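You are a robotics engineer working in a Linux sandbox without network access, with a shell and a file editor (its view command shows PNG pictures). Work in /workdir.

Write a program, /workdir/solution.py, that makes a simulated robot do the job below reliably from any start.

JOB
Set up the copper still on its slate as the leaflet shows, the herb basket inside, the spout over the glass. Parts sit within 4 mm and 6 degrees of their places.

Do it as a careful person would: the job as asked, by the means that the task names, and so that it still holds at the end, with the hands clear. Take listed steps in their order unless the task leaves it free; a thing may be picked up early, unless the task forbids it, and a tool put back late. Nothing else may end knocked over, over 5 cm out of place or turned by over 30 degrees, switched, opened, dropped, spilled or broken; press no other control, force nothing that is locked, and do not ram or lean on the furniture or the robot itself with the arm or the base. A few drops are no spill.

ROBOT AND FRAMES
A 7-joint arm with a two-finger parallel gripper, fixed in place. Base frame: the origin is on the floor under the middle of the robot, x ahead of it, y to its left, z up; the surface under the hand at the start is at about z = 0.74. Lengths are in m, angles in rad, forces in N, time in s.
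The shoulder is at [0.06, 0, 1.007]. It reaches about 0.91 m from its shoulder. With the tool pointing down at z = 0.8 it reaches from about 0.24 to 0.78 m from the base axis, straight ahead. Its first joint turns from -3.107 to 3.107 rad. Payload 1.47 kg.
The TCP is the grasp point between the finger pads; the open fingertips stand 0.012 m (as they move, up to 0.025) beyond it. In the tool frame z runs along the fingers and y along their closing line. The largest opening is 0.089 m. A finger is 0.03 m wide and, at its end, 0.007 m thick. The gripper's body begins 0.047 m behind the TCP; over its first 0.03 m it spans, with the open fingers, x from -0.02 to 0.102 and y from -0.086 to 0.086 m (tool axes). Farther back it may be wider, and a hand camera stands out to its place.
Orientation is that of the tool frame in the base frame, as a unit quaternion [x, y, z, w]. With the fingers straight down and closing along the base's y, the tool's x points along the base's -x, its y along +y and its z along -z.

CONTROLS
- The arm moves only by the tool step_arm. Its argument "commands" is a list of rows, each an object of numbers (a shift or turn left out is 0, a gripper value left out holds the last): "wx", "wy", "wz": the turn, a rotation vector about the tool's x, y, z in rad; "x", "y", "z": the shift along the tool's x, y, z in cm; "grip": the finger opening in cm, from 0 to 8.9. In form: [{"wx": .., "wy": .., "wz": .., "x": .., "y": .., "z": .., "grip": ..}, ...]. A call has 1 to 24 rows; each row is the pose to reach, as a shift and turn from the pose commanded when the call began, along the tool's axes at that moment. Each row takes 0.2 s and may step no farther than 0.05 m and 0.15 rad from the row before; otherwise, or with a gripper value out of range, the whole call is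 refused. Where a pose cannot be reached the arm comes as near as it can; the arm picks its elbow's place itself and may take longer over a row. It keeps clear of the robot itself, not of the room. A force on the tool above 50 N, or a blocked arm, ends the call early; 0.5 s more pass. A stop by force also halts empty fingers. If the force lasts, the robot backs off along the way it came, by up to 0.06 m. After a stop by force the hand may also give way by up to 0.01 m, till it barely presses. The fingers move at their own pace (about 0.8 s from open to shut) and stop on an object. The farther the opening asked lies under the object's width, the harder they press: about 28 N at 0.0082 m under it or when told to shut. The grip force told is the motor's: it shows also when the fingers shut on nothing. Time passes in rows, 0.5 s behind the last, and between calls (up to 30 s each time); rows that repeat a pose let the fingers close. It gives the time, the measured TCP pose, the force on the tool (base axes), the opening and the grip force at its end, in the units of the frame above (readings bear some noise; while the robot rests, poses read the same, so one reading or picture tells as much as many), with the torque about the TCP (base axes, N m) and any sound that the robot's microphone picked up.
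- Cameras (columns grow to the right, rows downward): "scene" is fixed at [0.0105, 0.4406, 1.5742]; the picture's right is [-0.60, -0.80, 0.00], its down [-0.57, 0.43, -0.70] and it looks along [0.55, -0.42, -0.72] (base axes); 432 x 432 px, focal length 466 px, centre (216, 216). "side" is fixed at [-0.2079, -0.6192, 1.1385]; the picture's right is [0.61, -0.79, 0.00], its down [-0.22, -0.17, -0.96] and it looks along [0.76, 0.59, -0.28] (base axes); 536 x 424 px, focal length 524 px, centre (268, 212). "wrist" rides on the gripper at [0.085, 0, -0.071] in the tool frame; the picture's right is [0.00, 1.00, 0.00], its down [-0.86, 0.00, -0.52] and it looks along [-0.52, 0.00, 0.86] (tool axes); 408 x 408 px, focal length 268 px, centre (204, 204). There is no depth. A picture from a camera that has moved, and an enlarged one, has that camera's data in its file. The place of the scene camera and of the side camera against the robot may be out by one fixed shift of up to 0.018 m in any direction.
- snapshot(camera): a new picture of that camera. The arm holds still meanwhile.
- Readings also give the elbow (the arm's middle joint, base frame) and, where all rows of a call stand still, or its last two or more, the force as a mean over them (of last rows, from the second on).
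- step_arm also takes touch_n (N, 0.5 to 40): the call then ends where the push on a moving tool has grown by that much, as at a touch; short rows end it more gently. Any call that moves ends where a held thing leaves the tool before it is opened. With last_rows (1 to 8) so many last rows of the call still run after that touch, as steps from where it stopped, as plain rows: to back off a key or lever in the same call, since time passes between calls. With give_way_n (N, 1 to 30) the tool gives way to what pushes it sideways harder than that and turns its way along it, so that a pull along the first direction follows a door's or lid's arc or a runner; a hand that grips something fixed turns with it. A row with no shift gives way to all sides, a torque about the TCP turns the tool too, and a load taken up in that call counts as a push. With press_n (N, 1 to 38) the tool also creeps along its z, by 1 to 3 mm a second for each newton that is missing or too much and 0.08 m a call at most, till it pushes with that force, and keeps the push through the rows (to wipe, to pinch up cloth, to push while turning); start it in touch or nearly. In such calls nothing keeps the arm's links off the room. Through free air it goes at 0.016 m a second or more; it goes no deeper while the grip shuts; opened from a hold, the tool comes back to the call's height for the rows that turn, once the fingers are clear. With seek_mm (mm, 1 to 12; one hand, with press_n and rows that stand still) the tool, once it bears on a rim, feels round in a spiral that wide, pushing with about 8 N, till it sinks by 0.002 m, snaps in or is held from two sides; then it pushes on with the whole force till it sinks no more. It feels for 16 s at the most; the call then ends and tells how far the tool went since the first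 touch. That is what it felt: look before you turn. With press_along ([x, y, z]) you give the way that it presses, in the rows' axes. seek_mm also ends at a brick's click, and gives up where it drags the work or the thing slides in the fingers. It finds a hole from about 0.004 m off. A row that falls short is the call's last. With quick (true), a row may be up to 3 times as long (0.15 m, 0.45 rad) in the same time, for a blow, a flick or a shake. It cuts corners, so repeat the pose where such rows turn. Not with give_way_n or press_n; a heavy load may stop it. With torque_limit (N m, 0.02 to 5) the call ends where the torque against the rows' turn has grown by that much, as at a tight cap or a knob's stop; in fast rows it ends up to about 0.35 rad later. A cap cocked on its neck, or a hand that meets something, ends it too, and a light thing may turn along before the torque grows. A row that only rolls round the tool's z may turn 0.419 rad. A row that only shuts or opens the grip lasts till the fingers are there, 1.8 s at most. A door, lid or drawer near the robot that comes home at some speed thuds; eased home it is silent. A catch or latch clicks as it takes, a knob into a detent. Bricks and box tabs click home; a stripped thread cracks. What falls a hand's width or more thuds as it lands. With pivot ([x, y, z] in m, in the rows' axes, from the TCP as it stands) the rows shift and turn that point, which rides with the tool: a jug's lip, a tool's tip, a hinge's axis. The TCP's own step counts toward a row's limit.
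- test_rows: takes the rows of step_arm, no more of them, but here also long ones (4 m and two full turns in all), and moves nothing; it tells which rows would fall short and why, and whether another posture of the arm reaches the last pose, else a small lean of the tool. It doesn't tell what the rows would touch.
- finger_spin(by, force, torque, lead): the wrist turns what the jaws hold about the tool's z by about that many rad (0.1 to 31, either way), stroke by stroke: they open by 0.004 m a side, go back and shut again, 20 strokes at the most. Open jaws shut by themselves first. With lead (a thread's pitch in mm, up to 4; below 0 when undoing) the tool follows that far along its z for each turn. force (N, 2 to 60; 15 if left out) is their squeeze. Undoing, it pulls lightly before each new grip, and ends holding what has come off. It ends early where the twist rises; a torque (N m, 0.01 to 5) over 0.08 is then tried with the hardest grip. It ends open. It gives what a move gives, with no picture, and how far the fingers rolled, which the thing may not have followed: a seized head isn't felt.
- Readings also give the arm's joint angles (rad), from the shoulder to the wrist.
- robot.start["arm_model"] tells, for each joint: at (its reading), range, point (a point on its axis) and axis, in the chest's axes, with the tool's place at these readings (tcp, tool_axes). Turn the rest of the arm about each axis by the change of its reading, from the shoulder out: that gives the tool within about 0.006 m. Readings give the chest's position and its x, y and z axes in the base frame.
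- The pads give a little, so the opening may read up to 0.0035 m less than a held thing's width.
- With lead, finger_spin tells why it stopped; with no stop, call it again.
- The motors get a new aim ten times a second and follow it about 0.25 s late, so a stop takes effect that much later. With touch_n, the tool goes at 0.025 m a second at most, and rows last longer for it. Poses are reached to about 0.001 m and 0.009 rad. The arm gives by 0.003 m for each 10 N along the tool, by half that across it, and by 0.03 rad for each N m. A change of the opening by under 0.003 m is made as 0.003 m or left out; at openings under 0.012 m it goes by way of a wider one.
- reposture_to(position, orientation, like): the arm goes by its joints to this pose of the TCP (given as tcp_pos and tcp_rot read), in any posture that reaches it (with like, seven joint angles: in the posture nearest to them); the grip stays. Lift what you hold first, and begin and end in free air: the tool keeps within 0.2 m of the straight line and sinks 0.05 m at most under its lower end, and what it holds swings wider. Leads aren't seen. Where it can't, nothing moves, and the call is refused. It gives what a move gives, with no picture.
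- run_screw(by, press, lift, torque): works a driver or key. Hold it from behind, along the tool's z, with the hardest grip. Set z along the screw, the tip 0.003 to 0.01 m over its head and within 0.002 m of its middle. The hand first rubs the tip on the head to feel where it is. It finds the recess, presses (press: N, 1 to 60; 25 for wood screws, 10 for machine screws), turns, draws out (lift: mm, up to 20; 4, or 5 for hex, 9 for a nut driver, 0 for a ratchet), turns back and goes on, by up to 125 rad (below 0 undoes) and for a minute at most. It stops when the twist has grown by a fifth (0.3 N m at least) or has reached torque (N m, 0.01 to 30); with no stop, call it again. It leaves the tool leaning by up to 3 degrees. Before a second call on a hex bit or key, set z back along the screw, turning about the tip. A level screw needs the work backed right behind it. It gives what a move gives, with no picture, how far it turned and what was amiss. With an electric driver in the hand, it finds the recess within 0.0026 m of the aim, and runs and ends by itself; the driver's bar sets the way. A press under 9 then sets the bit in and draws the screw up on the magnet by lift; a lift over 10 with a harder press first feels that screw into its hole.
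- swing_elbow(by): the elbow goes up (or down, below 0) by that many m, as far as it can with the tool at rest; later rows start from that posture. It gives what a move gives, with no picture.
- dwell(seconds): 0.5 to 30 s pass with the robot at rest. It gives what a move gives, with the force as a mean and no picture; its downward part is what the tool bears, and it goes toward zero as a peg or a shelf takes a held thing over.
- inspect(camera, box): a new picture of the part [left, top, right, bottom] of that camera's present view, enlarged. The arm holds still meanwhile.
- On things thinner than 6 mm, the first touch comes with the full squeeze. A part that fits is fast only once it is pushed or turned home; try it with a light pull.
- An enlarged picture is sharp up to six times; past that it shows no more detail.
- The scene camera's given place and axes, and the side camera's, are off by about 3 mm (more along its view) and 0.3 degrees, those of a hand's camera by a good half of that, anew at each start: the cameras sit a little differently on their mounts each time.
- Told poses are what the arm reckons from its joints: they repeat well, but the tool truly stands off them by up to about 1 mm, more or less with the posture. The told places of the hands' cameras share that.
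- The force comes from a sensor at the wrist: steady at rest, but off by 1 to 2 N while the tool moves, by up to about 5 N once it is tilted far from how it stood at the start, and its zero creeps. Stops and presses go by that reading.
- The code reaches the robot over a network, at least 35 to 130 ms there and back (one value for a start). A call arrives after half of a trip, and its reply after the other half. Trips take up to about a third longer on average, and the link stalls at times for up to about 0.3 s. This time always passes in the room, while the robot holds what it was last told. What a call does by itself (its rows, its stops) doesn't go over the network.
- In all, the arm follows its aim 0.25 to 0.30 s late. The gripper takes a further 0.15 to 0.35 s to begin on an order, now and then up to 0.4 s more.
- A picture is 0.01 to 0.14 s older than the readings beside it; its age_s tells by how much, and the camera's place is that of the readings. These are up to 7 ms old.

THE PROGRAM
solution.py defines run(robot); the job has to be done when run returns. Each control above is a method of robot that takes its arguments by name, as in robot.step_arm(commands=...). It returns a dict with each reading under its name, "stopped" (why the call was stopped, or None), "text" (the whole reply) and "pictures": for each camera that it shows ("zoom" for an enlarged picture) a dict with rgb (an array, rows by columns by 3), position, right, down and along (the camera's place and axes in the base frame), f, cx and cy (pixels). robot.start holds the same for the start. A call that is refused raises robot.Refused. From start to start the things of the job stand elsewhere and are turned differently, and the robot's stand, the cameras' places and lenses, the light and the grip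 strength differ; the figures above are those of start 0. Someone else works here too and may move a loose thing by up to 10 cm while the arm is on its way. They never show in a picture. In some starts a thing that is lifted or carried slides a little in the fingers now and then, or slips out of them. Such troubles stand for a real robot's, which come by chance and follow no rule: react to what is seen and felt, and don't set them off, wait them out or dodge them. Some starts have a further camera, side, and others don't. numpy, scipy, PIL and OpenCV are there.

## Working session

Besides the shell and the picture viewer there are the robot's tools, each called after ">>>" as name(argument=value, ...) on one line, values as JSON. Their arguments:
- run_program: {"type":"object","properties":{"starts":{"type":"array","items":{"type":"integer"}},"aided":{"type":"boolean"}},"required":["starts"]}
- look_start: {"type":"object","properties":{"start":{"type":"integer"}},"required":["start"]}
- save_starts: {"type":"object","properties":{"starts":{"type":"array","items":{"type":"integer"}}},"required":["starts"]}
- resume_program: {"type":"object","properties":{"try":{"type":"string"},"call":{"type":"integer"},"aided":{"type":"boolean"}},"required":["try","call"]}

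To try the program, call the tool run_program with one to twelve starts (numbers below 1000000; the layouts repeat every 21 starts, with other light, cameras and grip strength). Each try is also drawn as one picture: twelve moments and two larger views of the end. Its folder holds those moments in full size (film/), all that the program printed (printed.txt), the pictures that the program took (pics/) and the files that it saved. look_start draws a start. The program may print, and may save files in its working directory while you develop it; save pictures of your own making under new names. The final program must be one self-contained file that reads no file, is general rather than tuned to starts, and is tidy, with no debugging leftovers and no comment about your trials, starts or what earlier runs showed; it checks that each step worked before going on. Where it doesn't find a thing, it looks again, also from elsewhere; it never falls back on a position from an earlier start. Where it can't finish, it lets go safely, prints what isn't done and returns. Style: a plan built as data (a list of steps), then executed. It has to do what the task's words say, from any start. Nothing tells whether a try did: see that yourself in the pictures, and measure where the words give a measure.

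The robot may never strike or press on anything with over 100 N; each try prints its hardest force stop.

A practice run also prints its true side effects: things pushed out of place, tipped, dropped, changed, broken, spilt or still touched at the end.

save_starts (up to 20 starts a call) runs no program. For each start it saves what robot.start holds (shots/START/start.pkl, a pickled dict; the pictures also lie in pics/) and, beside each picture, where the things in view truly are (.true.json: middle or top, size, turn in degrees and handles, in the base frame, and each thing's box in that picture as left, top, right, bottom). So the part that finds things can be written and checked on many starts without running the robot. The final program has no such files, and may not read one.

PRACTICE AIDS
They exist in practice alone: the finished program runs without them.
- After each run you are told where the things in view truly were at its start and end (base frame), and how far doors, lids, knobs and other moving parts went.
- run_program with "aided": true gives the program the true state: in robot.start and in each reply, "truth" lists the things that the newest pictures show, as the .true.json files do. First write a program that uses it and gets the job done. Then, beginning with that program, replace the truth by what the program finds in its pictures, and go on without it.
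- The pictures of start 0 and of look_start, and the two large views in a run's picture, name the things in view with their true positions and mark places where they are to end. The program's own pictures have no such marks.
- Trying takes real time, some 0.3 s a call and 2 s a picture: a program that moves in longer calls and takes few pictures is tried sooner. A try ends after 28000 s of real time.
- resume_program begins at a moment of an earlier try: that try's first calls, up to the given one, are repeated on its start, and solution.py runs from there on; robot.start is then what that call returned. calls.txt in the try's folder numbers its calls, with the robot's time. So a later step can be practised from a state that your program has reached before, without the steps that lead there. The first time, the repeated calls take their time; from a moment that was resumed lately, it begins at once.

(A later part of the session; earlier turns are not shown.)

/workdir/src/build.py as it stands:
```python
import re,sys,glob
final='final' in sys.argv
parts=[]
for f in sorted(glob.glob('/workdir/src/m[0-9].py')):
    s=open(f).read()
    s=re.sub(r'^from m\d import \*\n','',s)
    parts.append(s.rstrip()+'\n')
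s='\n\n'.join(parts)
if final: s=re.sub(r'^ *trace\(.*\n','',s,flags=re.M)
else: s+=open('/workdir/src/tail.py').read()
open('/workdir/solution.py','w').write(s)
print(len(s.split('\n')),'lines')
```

```bash
cd /workdir; ls; ls src runs; wc -l src/*.py; cat build.py; cat src/m1.py src/m2.py
```

```text
dev
lay.py
pics
runs
shots
solution.py
src
start0
runs:
002_start0
003_start0
004_start0
005_start0
006_start0
007_start0
008_start0
009_start0
009_start1
009_start2
009_start3

src:
build.py
dbg.py
m1.py
m2.py
m3.py
m4.py
m5.py
m6.py
m7.py
t_cal.py
t_find.py
t_g1.py
t_hough.py
t_leaf.py
t_plan.py
t_prof.py
t_sv.py
tail.py
   12 src/build.py
   28 src/dbg.py
  261 src/m1.py
  137 src/m2.py
  139 src/m3.py
  222 src/m4.py
  170 src/m5.py
  140 src/m6.py
  231 src/m7.py
   47 src/t_cal.py
   14 src/t_find.py
   19 src/t_g1.py
   25 src/t_hough.py
   24 src/t_leaf.py
   17 src/t_plan.py
    7 src/t_prof.py
    5 src/t_sv.py
   62 src/tail.py
 1560 total
"""Sets up the copper still on its slate, in the order of the leaflet.

Every thing on the table is known as a solid model. The hand's camera finds the things by
matching these models, and measures each part and its seat again just before they meet.
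Lengths are in metres, apart from the model tables, which are in millimetres.
"""
import functools
import itertools
from dataclasses import dataclass, replace

import cv2
import numpy as np
from scipy.spatial.transform import Rotation

TABLE = 0.74
MM = 1e-3
DEGREE = np.pi / 180
FULL_TURN = 2 * np.pi
X, Y, Z = np.eye(3)


# ---------------------------------------------------------------- poses

def unit(v):
    return v / (np.linalg.norm(v, axis=-1, keepdims=True) + 1e-12)


def turn(vector):
    return cv2.Rodrigues(np.asarray(vector, float))[0]


def turn_vector(matrix):
    return Rotation.from_matrix(matrix).as_rotvec()


def wrapped(angle, period=FULL_TURN):
    return (angle + period / 2) % period - period / 2


def pose(position=(0, 0, 0), axes=np.eye(3)):
    T = np.eye(4)
    T[:3, :3], T[:3, 3] = axes, position
    return T


def inverse(T):
    return pose(-T[:3, :3].T @ T[:3, 3], T[:3, :3].T)


def carry(T, points):
    return points @ T[:3, :3].T + T[:3, 3]


def shifted(T, shift):
    return pose(T[:3, 3] + shift, T[:3, :3])


def nudged(T, twist, pivot):
    """T turned by twist[3:] about the pivot and shifted by twist[:3]."""
    R = turn(twist[3:])
    return pose(pivot + twist[:3] + R @ (T[:3, 3] - pivot), R @ T[:3, :3])


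def heading(T):
    return np.arctan2(T[1, 0] - T[0, 1], T[0, 0] + T[1, 1])


def lean(T):
    return np.arccos(np.clip(T[2, 2], -1, 1))


def upright(position, yaw=0.0):
    return pose(position, turn(Z * yaw))


def circle(count):
    angles = (np.arange(count) + 0.5) * FULL_TURN / count
    return np.c_[np.cos(angles), np.sin(angles), np.zeros(count)]


def between(a, b, spacing):
    """Evenly spread points on the line from a to b."""
    count = max(1, round(np.linalg.norm(b - a) / spacing))
    return a + ((np.arange(count) + 0.5) / count)[:, None] * (b - a)


# ---------------------------------------------------------------- solids
# A solid gives its signed distance from points, its skin (points and normals)
# and the edges that an eye sees on it (points and directions).

class Turned:
    """A solid of revolution; its outline (r, z) runs out along the bottom, up, and back in."""
    CELL = 0.25 * MM
    RIM = 12 * MM

    def __init__(self, colour, outline, at=(0, 0)):
        self.colour = colour
        self.at = np.array([*at, 0]) * MM
        self.corners = np.array(outline, float) * MM
        self.ends = np.roll(self.corners, -1, axis=0)
        self.normals = unit(self.ends - self.corners)[:, ::-1] * [1, -1]
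        self.on_axis = (self.corners[:, 0] == 0) & (self.ends[:, 0] == 0)
        lengths = np.linalg.norm(self.ends - self.corners, axis=1)
        rounded = np.minimum(lengths, np.roll(lengths, 1)) > 4.5 * MM
        bends = (self.normals * np.roll(self.normals, 1, axis=0)).sum(1)
        self.sharp = bends < np.where(rounded, 0.7, 0.93)
        self.table = None

    def tabulate(self):
        self.low = np.array([0, self.corners[:, 1].min() - self.RIM])
        shape = ((self.corners.max(0) + self.RIM - self.low) / self.CELL).astype(int) + 1
        cells = np.indices(shape).transpose(1, 2, 0) * self.CELL + self.low
        gap, inside = np.full(shape, np.inf), np.zeros(shape, bool)
        for a, b in zip(self.corners[~self.on_axis], self.ends[~self.on_axis]):
            share = np.clip((cells - a) @ (b - a) / ((b - a) @ (b - a)), 0, 1)
            gap = np.minimum(gap, np.linalg.norm(cells - a - share[..., None] * (b - a), axis=-1))
            if a[1] != b[1]:
                r = a[0] + (cells[..., 1] - a[1]) * (b[0] - a[0]) / (b[1] - a[1])
                inside ^= ((a[1] > cells[..., 1]) != (b[1] > cells[..., 1])) & (cells[..., 0] < r)
        self.table = np.where(inside, -gap, gap)

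    def distance(self, points):
        if self.table is None:
            self.tabulate()
        i = np.hypot(points[..., 0] - self.at[0], points[..., 1] - self.at[1]) / self.CELL
        j = (points[..., 2] - self.low[1]) / self.CELL
        ii, jj = np.minimum(i, self.table.shape[0] - 1), np.clip(j, 0, self.table.shape[1] - 1)
        inner = self.table[(ii + 0.5).astype(int), (jj + 0.5).astype(int)]
        beyond = np.hypot(i - ii, j - jj) * self.CELL
        return np.where(beyond > 0, np.maximum(np.hypot(inner, beyond), beyond + self.RIM), inner)

    def skin(self, spacing):
        for a, b, n in zip(*(v[~self.on_axis] for v in (self.corners, self.ends, self.normals))):
            for r, z in between(a, b, spacing):
                ring = circle(max(4, round(FULL_TURN * r / spacing)))
                yield self.at + ring * r + Z * z, ring * n[0] + Z * n[1]

    def edges(self, eye, spacing):
        eye = eye - self.at
        for k, (r, z) in enumerate(self.corners):
            if r == 0:
                continue
            ring = circle(max(12, round(FULL_TURN * r / spacing)))
            sight = eye - (ring * r + Z * z)
            before, after = (((ring * n[0] + Z * n[1]) * sight).sum(1) > 0
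                             for n in (self.normals[k - 1], self.normals[k]))
            ring = ring[before | after if self.sharp[k] else before != after]
            yield self.at + ring * r + Z * z, np.cross(Z, ring)
        for a, b, n in zip(self.corners, self.ends, self.normals):
            cosine = (n[0] * a[0] + n[1] * (a[1] - eye[2])) / (n[0] * np.hypot(*eye[:2]) + 1e-12)
            if abs(cosine) < 1 and a[0] > 0:
                for side in (-1, 1):
                    angle = np.arctan2(eye[1], eye[0]) + side * np.arccos(cosine)
                    plane = np.array([[np.cos(angle), np.sin(angle), 0], Z])
                    points = between(a, b, spacing) @ plane
                    yield self.at + points, np.tile(unit(b - a) @ plane, (len(points), 1))


class Tube:
    """A round tube along a path of points (x, z) in the plane y = 0."""

    def __init__(self, colour, radius, path):
        self.colour, self.radius = colour, radius * MM
        points = np.insert(np.array(path, float), 1, 0, axis=1) * MM
        self.runs = list(zip(points, points[1:]))

    def distance(self, points):
        gap = np.inf
        for a, b in self.runs:
            share = np.clip((points - a) @ (b - a) / ((b - a) @ (b - a)), 0, 1)
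            gap = np.minimum(gap, np.linalg.norm(points - a - share[..., None] * (b - a), axis=-1))
        return gap - self.radius

    def skin(self, spacing):
        for a, b in self.runs:
            ring = circle(8)[:, :2] @ np.array([Y, np.cross(unit(b - a), Y)])
            for middle in between(a, b, spacing):
                yield middle + ring * self.radius, ring

    def edges(self, eye, spacing):
        for a, b in self.runs:
            middles = between(a, b, spacing)
            across = unit(np.cross(b - a, eye - middles)) * self.radius
            for side in (-1, 1):
                yield middles + side * across, np.tile(unit(b - a), (len(middles), 1))


class Block:
    """A box between two corners, in a frame of its own if one is given."""

    def __init__(self, colour, low, high, frame=np.eye(4)):
        self.colour = colour
        self.half = (np.array(high) - low) * MM / 2
        self.frame = frame @ pose((np.array(high) + low) * MM / 2)

    def distance(self, points):
        over = abs((points - self.frame[:3, 3]) @ self.frame[:3, :3]) - self.half
        return np.linalg.norm(np.maximum(over, 0), axis=-1) + np.minimum(over.max(-1), 0)

    def skin(self, spacing):
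        for axis, side in itertools.product(range(3), (-1, 1)):
            spans = [np.linspace(-h, h, int(np.ceil(2 * h / spacing)) + 1) for h in self.half]
            spans[axis] = [side * self.half[axis]]
            points = np.stack(np.meshgrid(*spans), -1).reshape(-1, 3)
            yield carry(self.frame, points), np.tile(side * self.frame[:3, axis], (len(points), 1))

    def edges(self, eye, spacing):
        eye = carry(inverse(self.frame), eye)
        for axis, sides in itertools.product(range(3), itertools.product((-1, 1), repeat=2)):
            signs = np.insert(sides, axis, 0)
            if (signs * eye > self.half).any():
                reach = np.eye(3)[axis] * self.half
                points = between(signs * self.half - reach, signs * self.half + reach, spacing)
                yield carry(self.frame, points), np.tile(self.frame[:3, axis], (len(points), 1))


class Shape:
    """A rigid thing made of solids, its body first; those not turned about its z axis are its marks.

    It looks the same after a turn about z by its period (0: by any turn)."""

    def __init__(self, solids, period=0.0, spacing=3 * MM):
        self.solids, self.period = solids, period
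        self.marks = [solid for solid in solids if not isinstance(solid, Turned) or solid.at.any()]
        self.round = solids[0] not in self.marks
        patches = [(p, n, [s.colour] * len(p)) for s in solids for p, n in s.skin(spacing)]
        points, normals, colours = (np.concatenate(column) for column in zip(*patches))
        outside = self.distance(points + normals * 0.4 * MM) > 0
        self.points, self.normals, self.colours = points[outside], normals[outside], colours[outside]
        self.low, self.high = points.min(0), points.max(0)
        self.middle = (self.low + self.high) / 2
        if self.round:
            self.middle[:2] = 0
        self.radius = np.linalg.norm(points - self.middle, axis=1).max()

    def distance(self, points):
        return np.min([solid.distance(points) for solid in self.solids], axis=0)

    def hides(self, points, eye):
        """Which of the points this shape hides from the eye (both in the shape's frame)."""
        rays = unit(eye - points)
        nearest = ((self.middle - points) * rays).sum(1)
        miss = np.linalg.norm(points + rays * nearest[:, None] - self.middle, axis=1)
        half = np.sqrt(np.maximum(self.radius ** 2 - miss ** 2, 0))
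        reach = np.maximum(nearest - half, 0.8 * MM)
        end = np.minimum(nearest + half, np.linalg.norm(eye - points, axis=1))
        hidden, live = np.zeros(len(points), bool), np.flatnonzero(reach < end)
        while len(live):
            gap = self.distance(points[live] + rays[live] * reach[live, None])
            hidden[live] = gap < -0.25 * MM
            reach[live] += np.maximum(gap, 1.2 * MM)
            live = live[~hidden[live] & (reach[live] < end[live])]
        return hidden

    def edges(self, eye, spacing, marks_only=False):
        """Points and directions of the edges that show from the eye."""
        solids = self.marks if marks_only else self.solids
        found = [edge for solid in solids for edge in solid.edges(eye, spacing)]
        points, directions = (np.concatenate(column) for column in zip(*found))
        shown = ~self.hides(points, eye)
        return points[shown], directions[shown]
from m1 import *
# ---------------------------------------------------------------- the still and what stands by it

def rod(colour, radius, low, high, at=(0, 0)):
    return Turned(colour, [(0, low), (radius, low), (radius, high), (0, high)], at)


def peg(colour, radius, low, high, at=(0, 0)):
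    """A rod with a tapered foot."""
    return Turned(colour, [(0, low), (radius - 1.6, low), (radius, low + 3.7), (radius, high), (0, high)], at)


def collar(colour, radius, bore, low, high, at=(0, 0)):
    """A ring with a chamfered mouth."""
    return Turned(colour, [(bore, low), (radius, low), (radius, high), (bore + 1.3, high),
                           (bore, high - 1.6)], at)


def panel(colour, left, bottom, right, top):
    """A rectangle printed on the leaflet."""
    return Block(colour, (left, -0.1, bottom), (right, 0, top), SHEET)


SHEET = pose((0, -92 * MM, 4 * MM), turn(X * -29 * DEGREE))
LEGS = 45.5 * np.array([(0, 1), (-0.866, -0.5), (0.866, -0.5)])

SHAPES = {
    'slate': Shape([
        Block('slate', (-144, -64.3, 0), (144, 64.3, 18)),
        collar('brass', 24.45, 20.65, 18, 24, (-80, 0)),
        collar('brass', 22.45, 18.6, 18, 24, (106, 0)),
        *[collar('brass', 8, 4.05, 18, 29, leg + (-80, 0)) for leg in LEGS],
        rod('copper', 34, 18, 68, (40, 0)),
        collar('brass', 34, 28.75, 68, 77, (40, 0))], FULL_TURN, 5 * MM),
    'holder': Shape([
        Block('wood', (-19.7, -24.7, 0), (189.8, 24.7, 11.7)),
        collar('wood', 11.8, 5.6, 11.7, 67),
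        collar('wood', 11.8, 5.6, 11.7, 30, (120, 0)),
        collar('wood', 7.9, 3.2, 11.7, 33, (170, 0))], FULL_TURN, 5 * MM),
    'leaflet': Shape([
        Block('paper', (-210, 0, 0), (210, 4, 297), SHEET),
        panel('paper', -202, 6, 202, 94), panel('paper', -202, 181, 202, 268),
        panel('paper', -101, 6, 0, 268), panel('paper', 101, 6, 202, 268),
        panel('slate', 108, 23, 198, 63)], FULL_TURN, 10 * MM),
    'burner': Shape([
        Turned('brass', [(0, 0), (18.4, 0), (19.85, 1.5), (19.85, 20), (7.9, 27), (6, 27), (6, 31), (0, 31)]),
        Turned('pale', [(0, 31), (3, 31), (3.55, 37), (0, 37)])]),
    'glass': Shape([
        Turned('glass', [(0, 0), (16.6, 0), (18.1, 2.3), (19.9, 42.2), (21, 43.2), (20, 44.3), (18.9, 43.2),
                         (16, 6.3), (0, 6.3)])]),
    'trivet': Shape([
        collar('iron', 42.25, 36.8, 42, 56),
        *[peg('iron', 3.4, 0, 54, leg) for leg in LEGS]], FULL_TURN / 3),
    'boiler': Shape([
        Turned('copper', [(0, 0), (30, 0), (35.3, 4), (35.3, 9), (41.7, 10), (45.8, 19), (46.5, 28), (45.5, 37),
                          (42.1, 45), (34.3, 54), (25, 60), (25, 63), (28.9, 63), (28.9, 66), (25, 66),
                          (24.9, 77), (24.2, 78), (21.3, 78), (21.3, 4), (0, 4)])]),
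    'basket': Shape([
        Turned('steel', [(0, 0), (17.6, 0), (20.65, 3), (20.65, 34), (0, 34)]),
        rod('pale', 23.7, 34, 36),
        Turned('herb', [(0, 36), (19.9, 36), (13, 37.7), (0, 37.7)]),
        Turned('pale', [(0, 37.7), (6, 37.7), (6, 52.8), (4.5, 54.8), (0, 54.8)])]),
    'dome': Shape([
        Turned('copper', [(0, 20), (25.8, 20), (25.8, 0), (28.9, 0), (28.9, 14), (33.5, 21), (35.75, 29),
                          (33.5, 37), (24.35, 46), (9.5, 53.5), (9.5, 72), (6.85, 72), (5.55, 70.3),
                          (5.55, 22), (0, 22)])]),
    'pot': Shape([
        Turned('copper', [(0, 0), (26, 0), (27.9, 2), (27.9, 70), (29.1, 71.5), (28, 73), (26.5, 71.5),
                          (0, 71.5)]),
        collar('copper', 9.6, 5.5, 60, 95),
        Tube('brass', 2.5, [(27, 20.9), (56.8, 17.1), (58.8, 14.6), (61.4, 6.5)])], FULL_TURN),
    'pipe': Shape([
        peg('copper', 4.95, 0, 14, (120, 0)), rod('brass', 8.45, 14, 18, (120, 0)),
        peg('copper', 4.95, 37, 51), rod('brass', 8.45, 51, 55),
        rod('copper', 7, 55, 73), collar('brass', 7, 3, 73, 93),
        Tube('copper', 4.95, [(4, 63.3), (33, 76.1), (39, 77.8), (46, 78), (100, 67.35), (108, 64.4),
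                              (114, 60.3), (117.1, 55), (120, 47), (120, 18)])], FULL_TURN),
    'thermometer': Shape([
        Turned('steel', [(0, 0), (1.3, 0), (2.6, 3), (2.6, 17.7), (14.95, 21), (14.95, 31.9), (0, 31.9)]),
        rod('pale', 13, 31, 32),
        Block('red', (1, -0.5, 31), (7.8, 0.5, 32.1), upright((0, 0, 0), 198 * DEGREE))], FULL_TURN),
}


@dataclass(eq=False)
class Thing:
    name: str
    shape: Shape
    pose: np.ndarray

    @property
    def middle(self):
        return carry(self.pose, self.shape.middle)

    @property
    def points(self):
        return carry(self.pose, self.shape.points)

    def moved(self, motion):
        return replace(self, pose=motion @ self.pose)

    def distance(self, points):
        return self.shape.distance(carry(inverse(self.pose), points))

    def hides(self, points, eye):
        back = inverse(self.pose)
        return self.shape.hides(carry(back, points), carry(back, eye))


# ---------------------------------------------------------------- the hand, in the tool's frame

WIDEST = 0.0889


def fingertip(opening):
    """How far the fingertips stand beyond the TCP."""
    return np.sqrt(0.055 ** 2 - (opening / 2 - 0.009) ** 2) - 0.030


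@functools.lru_cache(maxsize=None)
def hand_shape(opening_mm):
    y, z = opening_mm / 2, fingertip(opening_mm * MM) / MM
    finger = [(16, y, y + 7, z - 42, z), (8, y + 7, y + 14, z - 42, z - 8), (15, y + 2, y + 26, z - 58, z - 38),
              (11, y + 2, y + 38, z - 68, z - 48), (7, 20, min(87, y + 51), -90, z - 58)]
    boxes = [((-x, min(side * a, side * b), low), (x, max(side * a, side * b), high))
             for x, a, b, low, high in finger for side in (-1, 1)]
    boxes += [((-24, -52, -100), (30, 52, -46)), ((-45, -52, -250), (45, 52, -100)),
              ((-58, -18, -118), (-24, 18, -80))]
    return Shape([Block('iron', low, high) for low, high in boxes], FULL_TURN, 25 * MM)


CAMERA_SHAPE = Shape([Block('iron', (74, -15, -98), (111, 15, -64)), Block('iron', (35, -6, -127), (80, 6, -85))],
                     FULL_TURN, 25 * MM)


def hand(tool, opening):
    return Thing('hand', hand_shape(round(opening / MM)), tool)cat: build.py: No such file or directory
```

```bash
cd /workdir; cat src/m3.py src/m4.py
```

```text
from m2 import *
# ---------------------------------------------------------------- the arm

SHOULDER = np.array([0.06, 0, 0])
HAND_DOWN = np.diag([1.0, -1, -1])
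MOST_TWIST = 160 * DEGREE


class Mishap(Exception):
    """Something went wrong that another go may mend."""


def station(tool):
    """Bearing, radius and height of the tool, its twist against the bearing, and its tilt (x, y)."""
    x, y, z = tool[:3, 3] - SHOULDER
    bearing, axes = np.arctan2(y, x), tool[:3, :3] @ HAND_DOWN
    tilt = turn_vector(turn(-Z * heading(axes)) @ axes)[:2]
    return np.array([bearing, np.hypot(x, y), z, wrapped(heading(axes) - bearing), *tilt])


def tool_at(bearing, radius, height, twist=0.0, tilt_x=0.0, tilt_y=0.0):
    return pose(SHOULDER + [radius * np.cos(bearing), radius * np.sin(bearing), height],
                turn(Z * (bearing + twist)) @ turn([tilt_x, tilt_y, 0]) @ HAND_DOWN)


def apart(a, b):
    """Distance and angle between two poses."""
    return np.linalg.norm(b[:3, 3] - a[:3, 3]), np.linalg.norm(turn_vector(b[:3, :3] @ a[:3, :3].T))


def line(a, b, pace):
    """Poses on the straight way from a to b."""
    twist = np.r_[b[:3, 3] - a[:3, 3], turn_vector(b[:3, :3] @ a[:3, :3].T)]
    distance, angle = apart(a, b)
    count = int(max(distance / pace, angle / 0.06)) + 1
    return [nudged(a, twist * k / count, a[:3, 3]) for k in range(1, count + 1)]


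def arc(a, b, pace):
    """Poses on the way round the shoulder between two stations."""
    change = abs(b - a)
    distance = np.linalg.norm(change[:3] * [max(a[1], b[1]), 1, 1])
    angle = np.hypot(b[0] + b[3] - a[0] - a[3], np.linalg.norm(change[4:]))
    count = int(max(distance / pace, angle / 0.12)) + 1
    return [tool_at(*(a + (b - a) * k / count)) for k in range(1, count + 1)]


def backed(tool, distance):
    return shifted(tool, -tool[:3, 2] * distance)


class Arm:
    """Moves the robot, keeps its latest readings and tells which poses it can take."""

    def __init__(self, robot):
        self.robot = robot
        model, chest = robot.start['arm_model'], np.array(robot.start['chest position'])
        self.model_joints = np.array(model['at'])
        self.model_pivots = np.array(model['point']) + chest
        self.model_axes = unit(np.array(model['axis']))
        self.model_tool = pose(np.array(model['tcp']) + chest,
                               Rotation.from_matrix(np.array(model['tool_axes']).T).as_matrix())
        self.lowest, self.highest = (np.array(model['range']) + [0.1, -0.1]).T
        self.lowest[3] = 0.68  # keeps the elbow short of straight
        self.note(robot.start)

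    def note(self, reply):
        self.tool = pose(reply['tcp_pos'], Rotation.from_quat(reply['tcp_rot']).as_matrix())
        self.joints = np.array(reply['joint angles'])
        self.opening = reply['width']
        self.force = np.array(reply['wrist_force'])
        return reply.get('stopped')

    def forward(self, joints):
        """The tool's pose, and a point and the direction of each joint's axis."""
        motion, pivots, axes = np.eye(4), [], []
        for pivot, axis, angle in zip(self.model_pivots, self.model_axes, joints - self.model_joints):
            pivots.append(carry(motion, pivot))
            axes.append(motion[:3, :3] @ axis)
            R = turn(axis * angle)
            motion = motion @ pose(pivot - R @ pivot, R)
        return motion @ self.model_tool, np.array(pivots), np.array(axes)

    def solve(self, tool):
        """Joint angles with the elbow up that reach the pose, or None."""
        bearing, _, _, twist, _, _ = station(tool)
        if abs(twist) > MOST_TWIST:
            return None
        joints = np.array([bearing, 0.3, 0, 1.6, 0, 1.3, -twist])
        ease = np.array([1, 1, 0.3, 1, 1, 1, 1])
        for _ in range(25):
            now, pivots, axes = self.forward(joints)
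            miss = np.r_[tool[:3, 3] - now[:3, 3], 0.3 * turn_vector(tool[:3, :3] @ now[:3, :3].T)]
            if np.linalg.norm(miss) < 0.5 * MM:
                return joints
            J = np.vstack([np.cross(axes, now[:3, 3] - pivots).T, 0.3 * axes.T]) * ease
            change = ease * (J.T @ np.linalg.solve(J @ J.T + 1e-4 * np.eye(6), miss))
            joints = np.clip(joints + change * min(1, 0.5 / abs(change).max()), self.lowest, self.highest)
        return None

    def follow(self, poses, **options):
        """Goes through the poses; tells why it stopped short, if it did."""
        for first in range(0, len(poses), 24):
            rows = []
            for target in poses[first:first + 24]:
                step = inverse(self.tool) @ target
                values = np.r_[step[:3, 3] * 100, turn_vector(step[:3, :3])]
                rows.append(dict(zip(('x', 'y', 'z', 'wx', 'wy', 'wz'), values.tolist())))
            stopped = self.note(self.robot.step_arm(commands=rows, **options))
            if stopped:
                return stopped
            if apart(self.tool, target)[0] > 8 * MM:
                return 'the arm fell short of its aim'
        return None

    def move(self, poses, **options):
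        stopped = self.follow(poses, **options)
        if stopped:
            raise Mishap(stopped)

    def settle(self, target):
        """Makes up the small miss that a move leaves."""
        for _ in range(3):
            distance, angle = apart(self.tool, target)
            if distance > 0.2 * MM or angle > 0.003:
                self.move(line(self.tool, target, 5 * MM))

    def reposture(self, target):
        self.note(self.robot.reposture_to(
            position=target[:3, 3].tolist(), like=self.solve(target).tolist(),
            orientation=Rotation.from_matrix(target[:3, :3]).as_quat().tolist()))

    def set_opening(self, opening):
        self.note(self.robot.step_arm(commands=[{'grip': float(np.clip(opening, 0, WIDEST)) * 100}]))

    def resting_force(self):
        reply = self.robot.dwell(seconds=0.5)
        self.note(reply)
        return np.array(reply['mean force'])
from m3 import *
# ---------------------------------------------------------------- measuring in pictures

EDGE_CONTRAST = 0.03
EDGE_NOISE = 0.6 * MM
REACHES = np.array([2.0, 1.3, 0.8, 0.5, 0.5]) * MM

# Log tones against the table's (brightness, red over green, green over blue) and their spreads.
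COLOURS = {
    'brass': ((-0.50, 0.13, 0.35), (0.40, 0.07, 0.14)),
    'copper': ((-0.65, 0.37, 0.28), (0.45, 0.13, 0.10)),
    'wood': ((-0.88, 0.21, 0.18), (0.25, 0.07, 0.07)),
    'glass': ((-0.22, -0.06, 0.055), (0.20, 0.035, 0.03)),
    'herb': ((-0.63, -0.09, 0.19), (0.25, 0.05, 0.09)),
    'iron': ((-0.88, 0.0, 0.0), (0.28, 0.035, 0.035)),
    'slate': ((-0.80, -0.01, -0.04), (0.22, 0.04, 0.04)),
    'steel': ((-0.15, 0.0, 0.0), (0.45, 0.04, 0.04)),
    'pale': ((0.05, 0.01, 0.02), (0.40, 0.04, 0.05)),
    'paper': ((-0.10, 0.02, 0.03), (0.25, 0.04, 0.04)),
    'red': ((-0.30, 0.30, 0.02), (0.50, 0.30, 0.10)),
}


def sample(image, pixels):
    pixels = pixels.astype(np.float32)
    return cv2.remap(image, pixels[..., 0], pixels[..., 1], cv2.INTER_LINEAR)


class View:
    """A picture of the hand's camera, with the things that may stand in its way."""

    def __init__(self, picture, camera, screens):
        self.rgb = np.asarray(picture['rgb'], np.float32)
        self.camera, self.screens = camera, screens
        self.f = picture['f']
        self.centre = np.array([picture['cx'], picture['cy']]) - 0.5
        self.size = np.array(self.rgb.shape[1::-1])
        self.tone = cv2.GaussianBlur(np.log(self.rgb + 25), (0, 0), 0.7)
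        self.edge_fields = {}

    @property
    def eye(self):
        return self.camera[:3, 3]

    def project(self, points):
        local = (points - self.eye) @ self.camera[:3, :3]
        return self.centre + self.f * local[..., :2] / np.maximum(local[..., 2:], 1e-3)

    def scale(self, point):
        """Pixels to the metre at the point."""
        return self.f / max((point - self.eye) @ self.camera[:3, 2], 0.02)

    def shows(self, thing, points):
        """Which of a thing's points lie in the picture, hidden by no other thing."""
        pixels = self.project(points)
        shown = ((pixels > 4) & (pixels < self.size - 5)).all(1)
        for screen in self.screens:
            if screen.name != thing.name and shown.any():
                shown[shown] = ~screen.hides(points[shown], self.eye)
        return shown

    def edges(self, thing, spacing, marks_only=False):
        """The thing's edges as they should show: points, their pixels and the normals there."""
        points, directions = thing.shape.edges(carry(inverse(thing.pose), self.eye), spacing, marks_only)
        points, directions = carry(thing.pose, points), directions @ thing.pose[:3, :3].T
        shown = self.shows(thing, points)
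        points, directions = points[shown], directions[shown]
        pixels = self.project(points)
        along = unit(self.project(points + directions * 0.1 * MM) - pixels)
        return points, pixels, along[:, ::-1] * [1, -1]

    def likeness(self, colour, table_tone):
        """How well each pixel suits the colour, from 0 to 1."""
        red, green, blue = np.moveaxis(self.tone - table_tone, -1, 0)
        mean, spread = COLOURS[colour]
        off = (np.dstack([(red + green + blue) / 3, red - green, green - blue]) - mean) / spread
        return np.exp(-0.25 * (off ** 2).sum(-1)).astype(np.float32)

    def edge_field(self, blur):
        """Edge strength (0 to 1) times the cosine and the sine of twice the edge's direction."""
        blur = round(max(blur, 0.5) * 2) / 2
        if blur not in self.edge_fields:
            gx, gy = (cv2.Sobel(self.tone, cv2.CV_32F, *order, scale=1 / 8) for order in ((1, 0), (0, 1)))
            xx, yy, xy = (gx * gx).sum(-1), (gy * gy).sum(-1), (gx * gy).sum(-1)
            both = np.dstack([xx - yy, 2 * xy]) / (xx + yy + EDGE_CONTRAST ** 2)[..., None]
            both = cv2.GaussianBlur(both, (0, 0), blur) * np.hypot(1, blur / 1.2)
            both /= np.hypot(1, np.linalg.norm(both, axis=-1, keepdims=True))
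            self.edge_fields[blur] = both.astype(np.float32)
        return self.edge_fields[blur]

    def edge_offsets(self, pixels, normals, reach):
        """For each pixel, how far along its normal the picture's edge lies, and how clear it is."""
        steps = np.arange(-reach - 1.5, reach + 1.6, 0.5)
        along = normals[:, ::-1] * [1, -1]
        across = pixels[:, None] + steps[None, :, None] * normals[:, None]
        tones = sum(sample(self.tone, across + k * along[:, None]) for k in (-2, -1, 0, 1, 2)) / 5
        slope, steps = np.linalg.norm(tones[:, 2:] - tones[:, :-2], axis=-1), steps[2:-2]
        left, middle, right = slope[:, :-2], slope[:, 1:-1], slope[:, 2:]
        clear = middle ** 2 / (middle ** 2 + EDGE_CONTRAST ** 2)
        merit = np.where((middle >= left) & (middle > right), clear, 0)
        merit = merit * np.sqrt(middle) * np.exp(-0.5 * (steps / (0.5 * reach)) ** 2)
        best = np.arange(len(pixels)), merit.argmax(1)
        bend = np.maximum(2 * middle[best] - left[best] - right[best], 1e-6)
        offsets = steps[best[1]] + np.clip(0.25 * (right[best] - left[best]) / bend, -0.5, 0.5)
        return offsets, np.where(merit[best] > 0, clear[best], 0)

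    def edge_terms(self, thing, pivot, reach):
        """Linear terms of a fit: rows by twist about the pivot, misses (in metres) and weights."""
        scale = self.scale(thing.middle)
        points, pixels, normals = self.edges(thing, np.clip(8 / scale, 1 * MM, 6 * MM))
        if not len(points):
            return np.zeros((0, 6)), np.zeros(0), np.zeros(0)
        reach = max(reach * scale, 2.0)
        offsets, clear = self.edge_offsets(pixels, normals, reach)
        moves = [self.project(points + axis * 1e-5) - pixels for axis in (X, Y, Z)]
        pull = np.stack([(move * normals).sum(1) for move in moves], 1) / (1e-5 * scale)
        weights = clear * np.maximum(1 - (offsets / reach) ** 2, 0) ** 2
        return np.c_[pull, np.cross(points - pivot, pull)], offsets / scale, weights


# A twist is a shift and a turn (six numbers); a motion is the matrix that moves a pose by it.

def shift_by(vector):
    return np.r_[vector, 0, 0, 0]


def turn_by(vector):
    return np.r_[0, 0, 0, vector]


def motion_of(twist, pivot):
    return nudged(np.eye(4), twist, pivot)


def twist_grid(*ranges):
    """All sums of the given twists: each range is (twist, how many times either way)."""
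    counts = np.array(list(itertools.product(*(range(-n, n + 1) for _, n in ranges))), float)
    return counts @ np.array([twist for twist, _ in ranges])


def doubled(normals):
    return np.c_[normals[:, 0] ** 2 - normals[:, 1] ** 2, 2 * normals[:, 0] * normals[:, 1]]


def search(things, views, twists, pivot, grain):
    """Of the twists, the one that lays the things' edges best on those of the views, as a motion."""
    turns = Rotation.from_rotvec(twists[:, 3:]).as_matrix()
    total = -1e-3 * np.linalg.norm(twists, axis=1)
    for view, thing in itertools.product(views, things):
        points, _, normals = view.edges(thing, thing.shape.radius / 12)
        if len(points):
            moved = (points - pivot) @ turns.transpose(0, 2, 1) + pivot + twists[:, None, :3]
            seen = sample(view.edge_field(0.6 * grain * view.scale(pivot)), view.project(moved))
            total += (seen * doubled(normals)).sum((1, 2))
    return motion_of(twists[total.argmax()], pivot)


def best_spin(thing, views):
    """The motion about its own axis that best explains the legs, spout or needle of a round thing."""
    shape = thing.shape
    if not (shape.round and shape.period):
        return np.eye(4)
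    angles = wrapped(np.arange(0, shape.period, 4 * DEGREE), shape.period)
    motions = [motion_of(turn_by(thing.pose[:3, 2] * angle), thing.pose[:3, 3]) for angle in angles]
    total = -1e-3 * abs(angles)
    for view, (k, motion) in itertools.product(views, enumerate(motions)):
        scale = view.scale(thing.middle)
        _, pixels, normals = view.edges(thing.moved(motion), 4 / scale, marks_only=True)
        if len(pixels):
            seen = sample(view.edge_field(0.02 * shape.radius * scale), pixels[None])[0]
            total[k] += ((seen * doubled(normals)).sum(1) - 0.25).sum()
    return motions[total.argmax()]


def least_squares(rows, misses, weights, amounts):
    """Improves the amounts, each of which is likely to lie within 1 of zero."""
    weighted = rows.T * weights / EDGE_NOISE ** 2
    return amounts + np.linalg.solve(weighted @ rows + np.eye(len(amounts)), weighted @ misses - amounts)


def refine(things, views, freedom, pivot, start=np.eye(4)):
    """Fits the things as one body. freedom lists twists, each as large as that error is likely.

    Gives their motion and the share of their edges that the pictures confirm."""
    freedom, amounts, motion = np.array(freedom), np.zeros(len(freedom)), start
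    pivot = carry(start, pivot)
    for reach in REACHES:
        terms = [view.edge_terms(thing.moved(motion), pivot, reach) for view in views for thing in things]
        rows, misses, weights = (np.concatenate(column) for column in zip(*terms))
        if len(weights) < 15:
            return start, 0.0
        amounts = least_squares(rows @ freedom.T, misses, weights, amounts)
        motion = motion_of(amounts @ freedom, pivot) @ start
    return motion, weights.mean()


def on_table(shift, angle):
    """The freedom of something that stands on a level surface."""
    return [shift_by(X * shift), shift_by(Y * shift), turn_by(Z * angle)]


def any_way(shift, angle):
    return [shift_by(axis * shift) for axis in (X, Y, Z)] + [turn_by(axis * angle) for axis in (X, Y, Z)]


def calibrate(sightings):
    """Finds a standing thing's pose and the camera's error on its mount, from views of several sides.

    Each sighting is a view and the thing as it seems to stand in that view."""
    first = sightings[0][1]
    own, spread = np.array(on_table(10 * MM, 2 * DEGREE)), np.r_[2 * MM, 2 * MM, 4 * MM, [0.2 * DEGREE] * 3]
    terms = []
    for view, thing in sightings:
        thing = thing.moved(refine([thing], [view], any_way(3 * MM, 0.3 * DEGREE), thing.middle)[0])
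        rows, misses, weights = view.edge_terms(thing, view.eye, 0)
        motion, axes = thing.pose @ inverse(first.pose), view.camera[:3, :3]
        misses += rows @ np.r_[carry(motion, view.eye) - view.eye, turn_vector(motion[:3, :3])]
        by_mount = -np.c_[rows[:, :3] @ axes, rows[:, 3:] @ axes] * spread
        rows[:, 3:] += np.cross(view.eye - first.middle, rows[:, :3])
        terms.append((np.c_[rows @ own.T, by_mount], misses, weights * 0.05))  # a view errs as a whole
    amounts = least_squares(*(np.concatenate(column) for column in zip(*terms)), np.zeros(9))
    return motion_of(amounts[:3] @ own, first.middle) @ first.pose, motion_of(amounts[3:] * spread, np.zeros(3))
```

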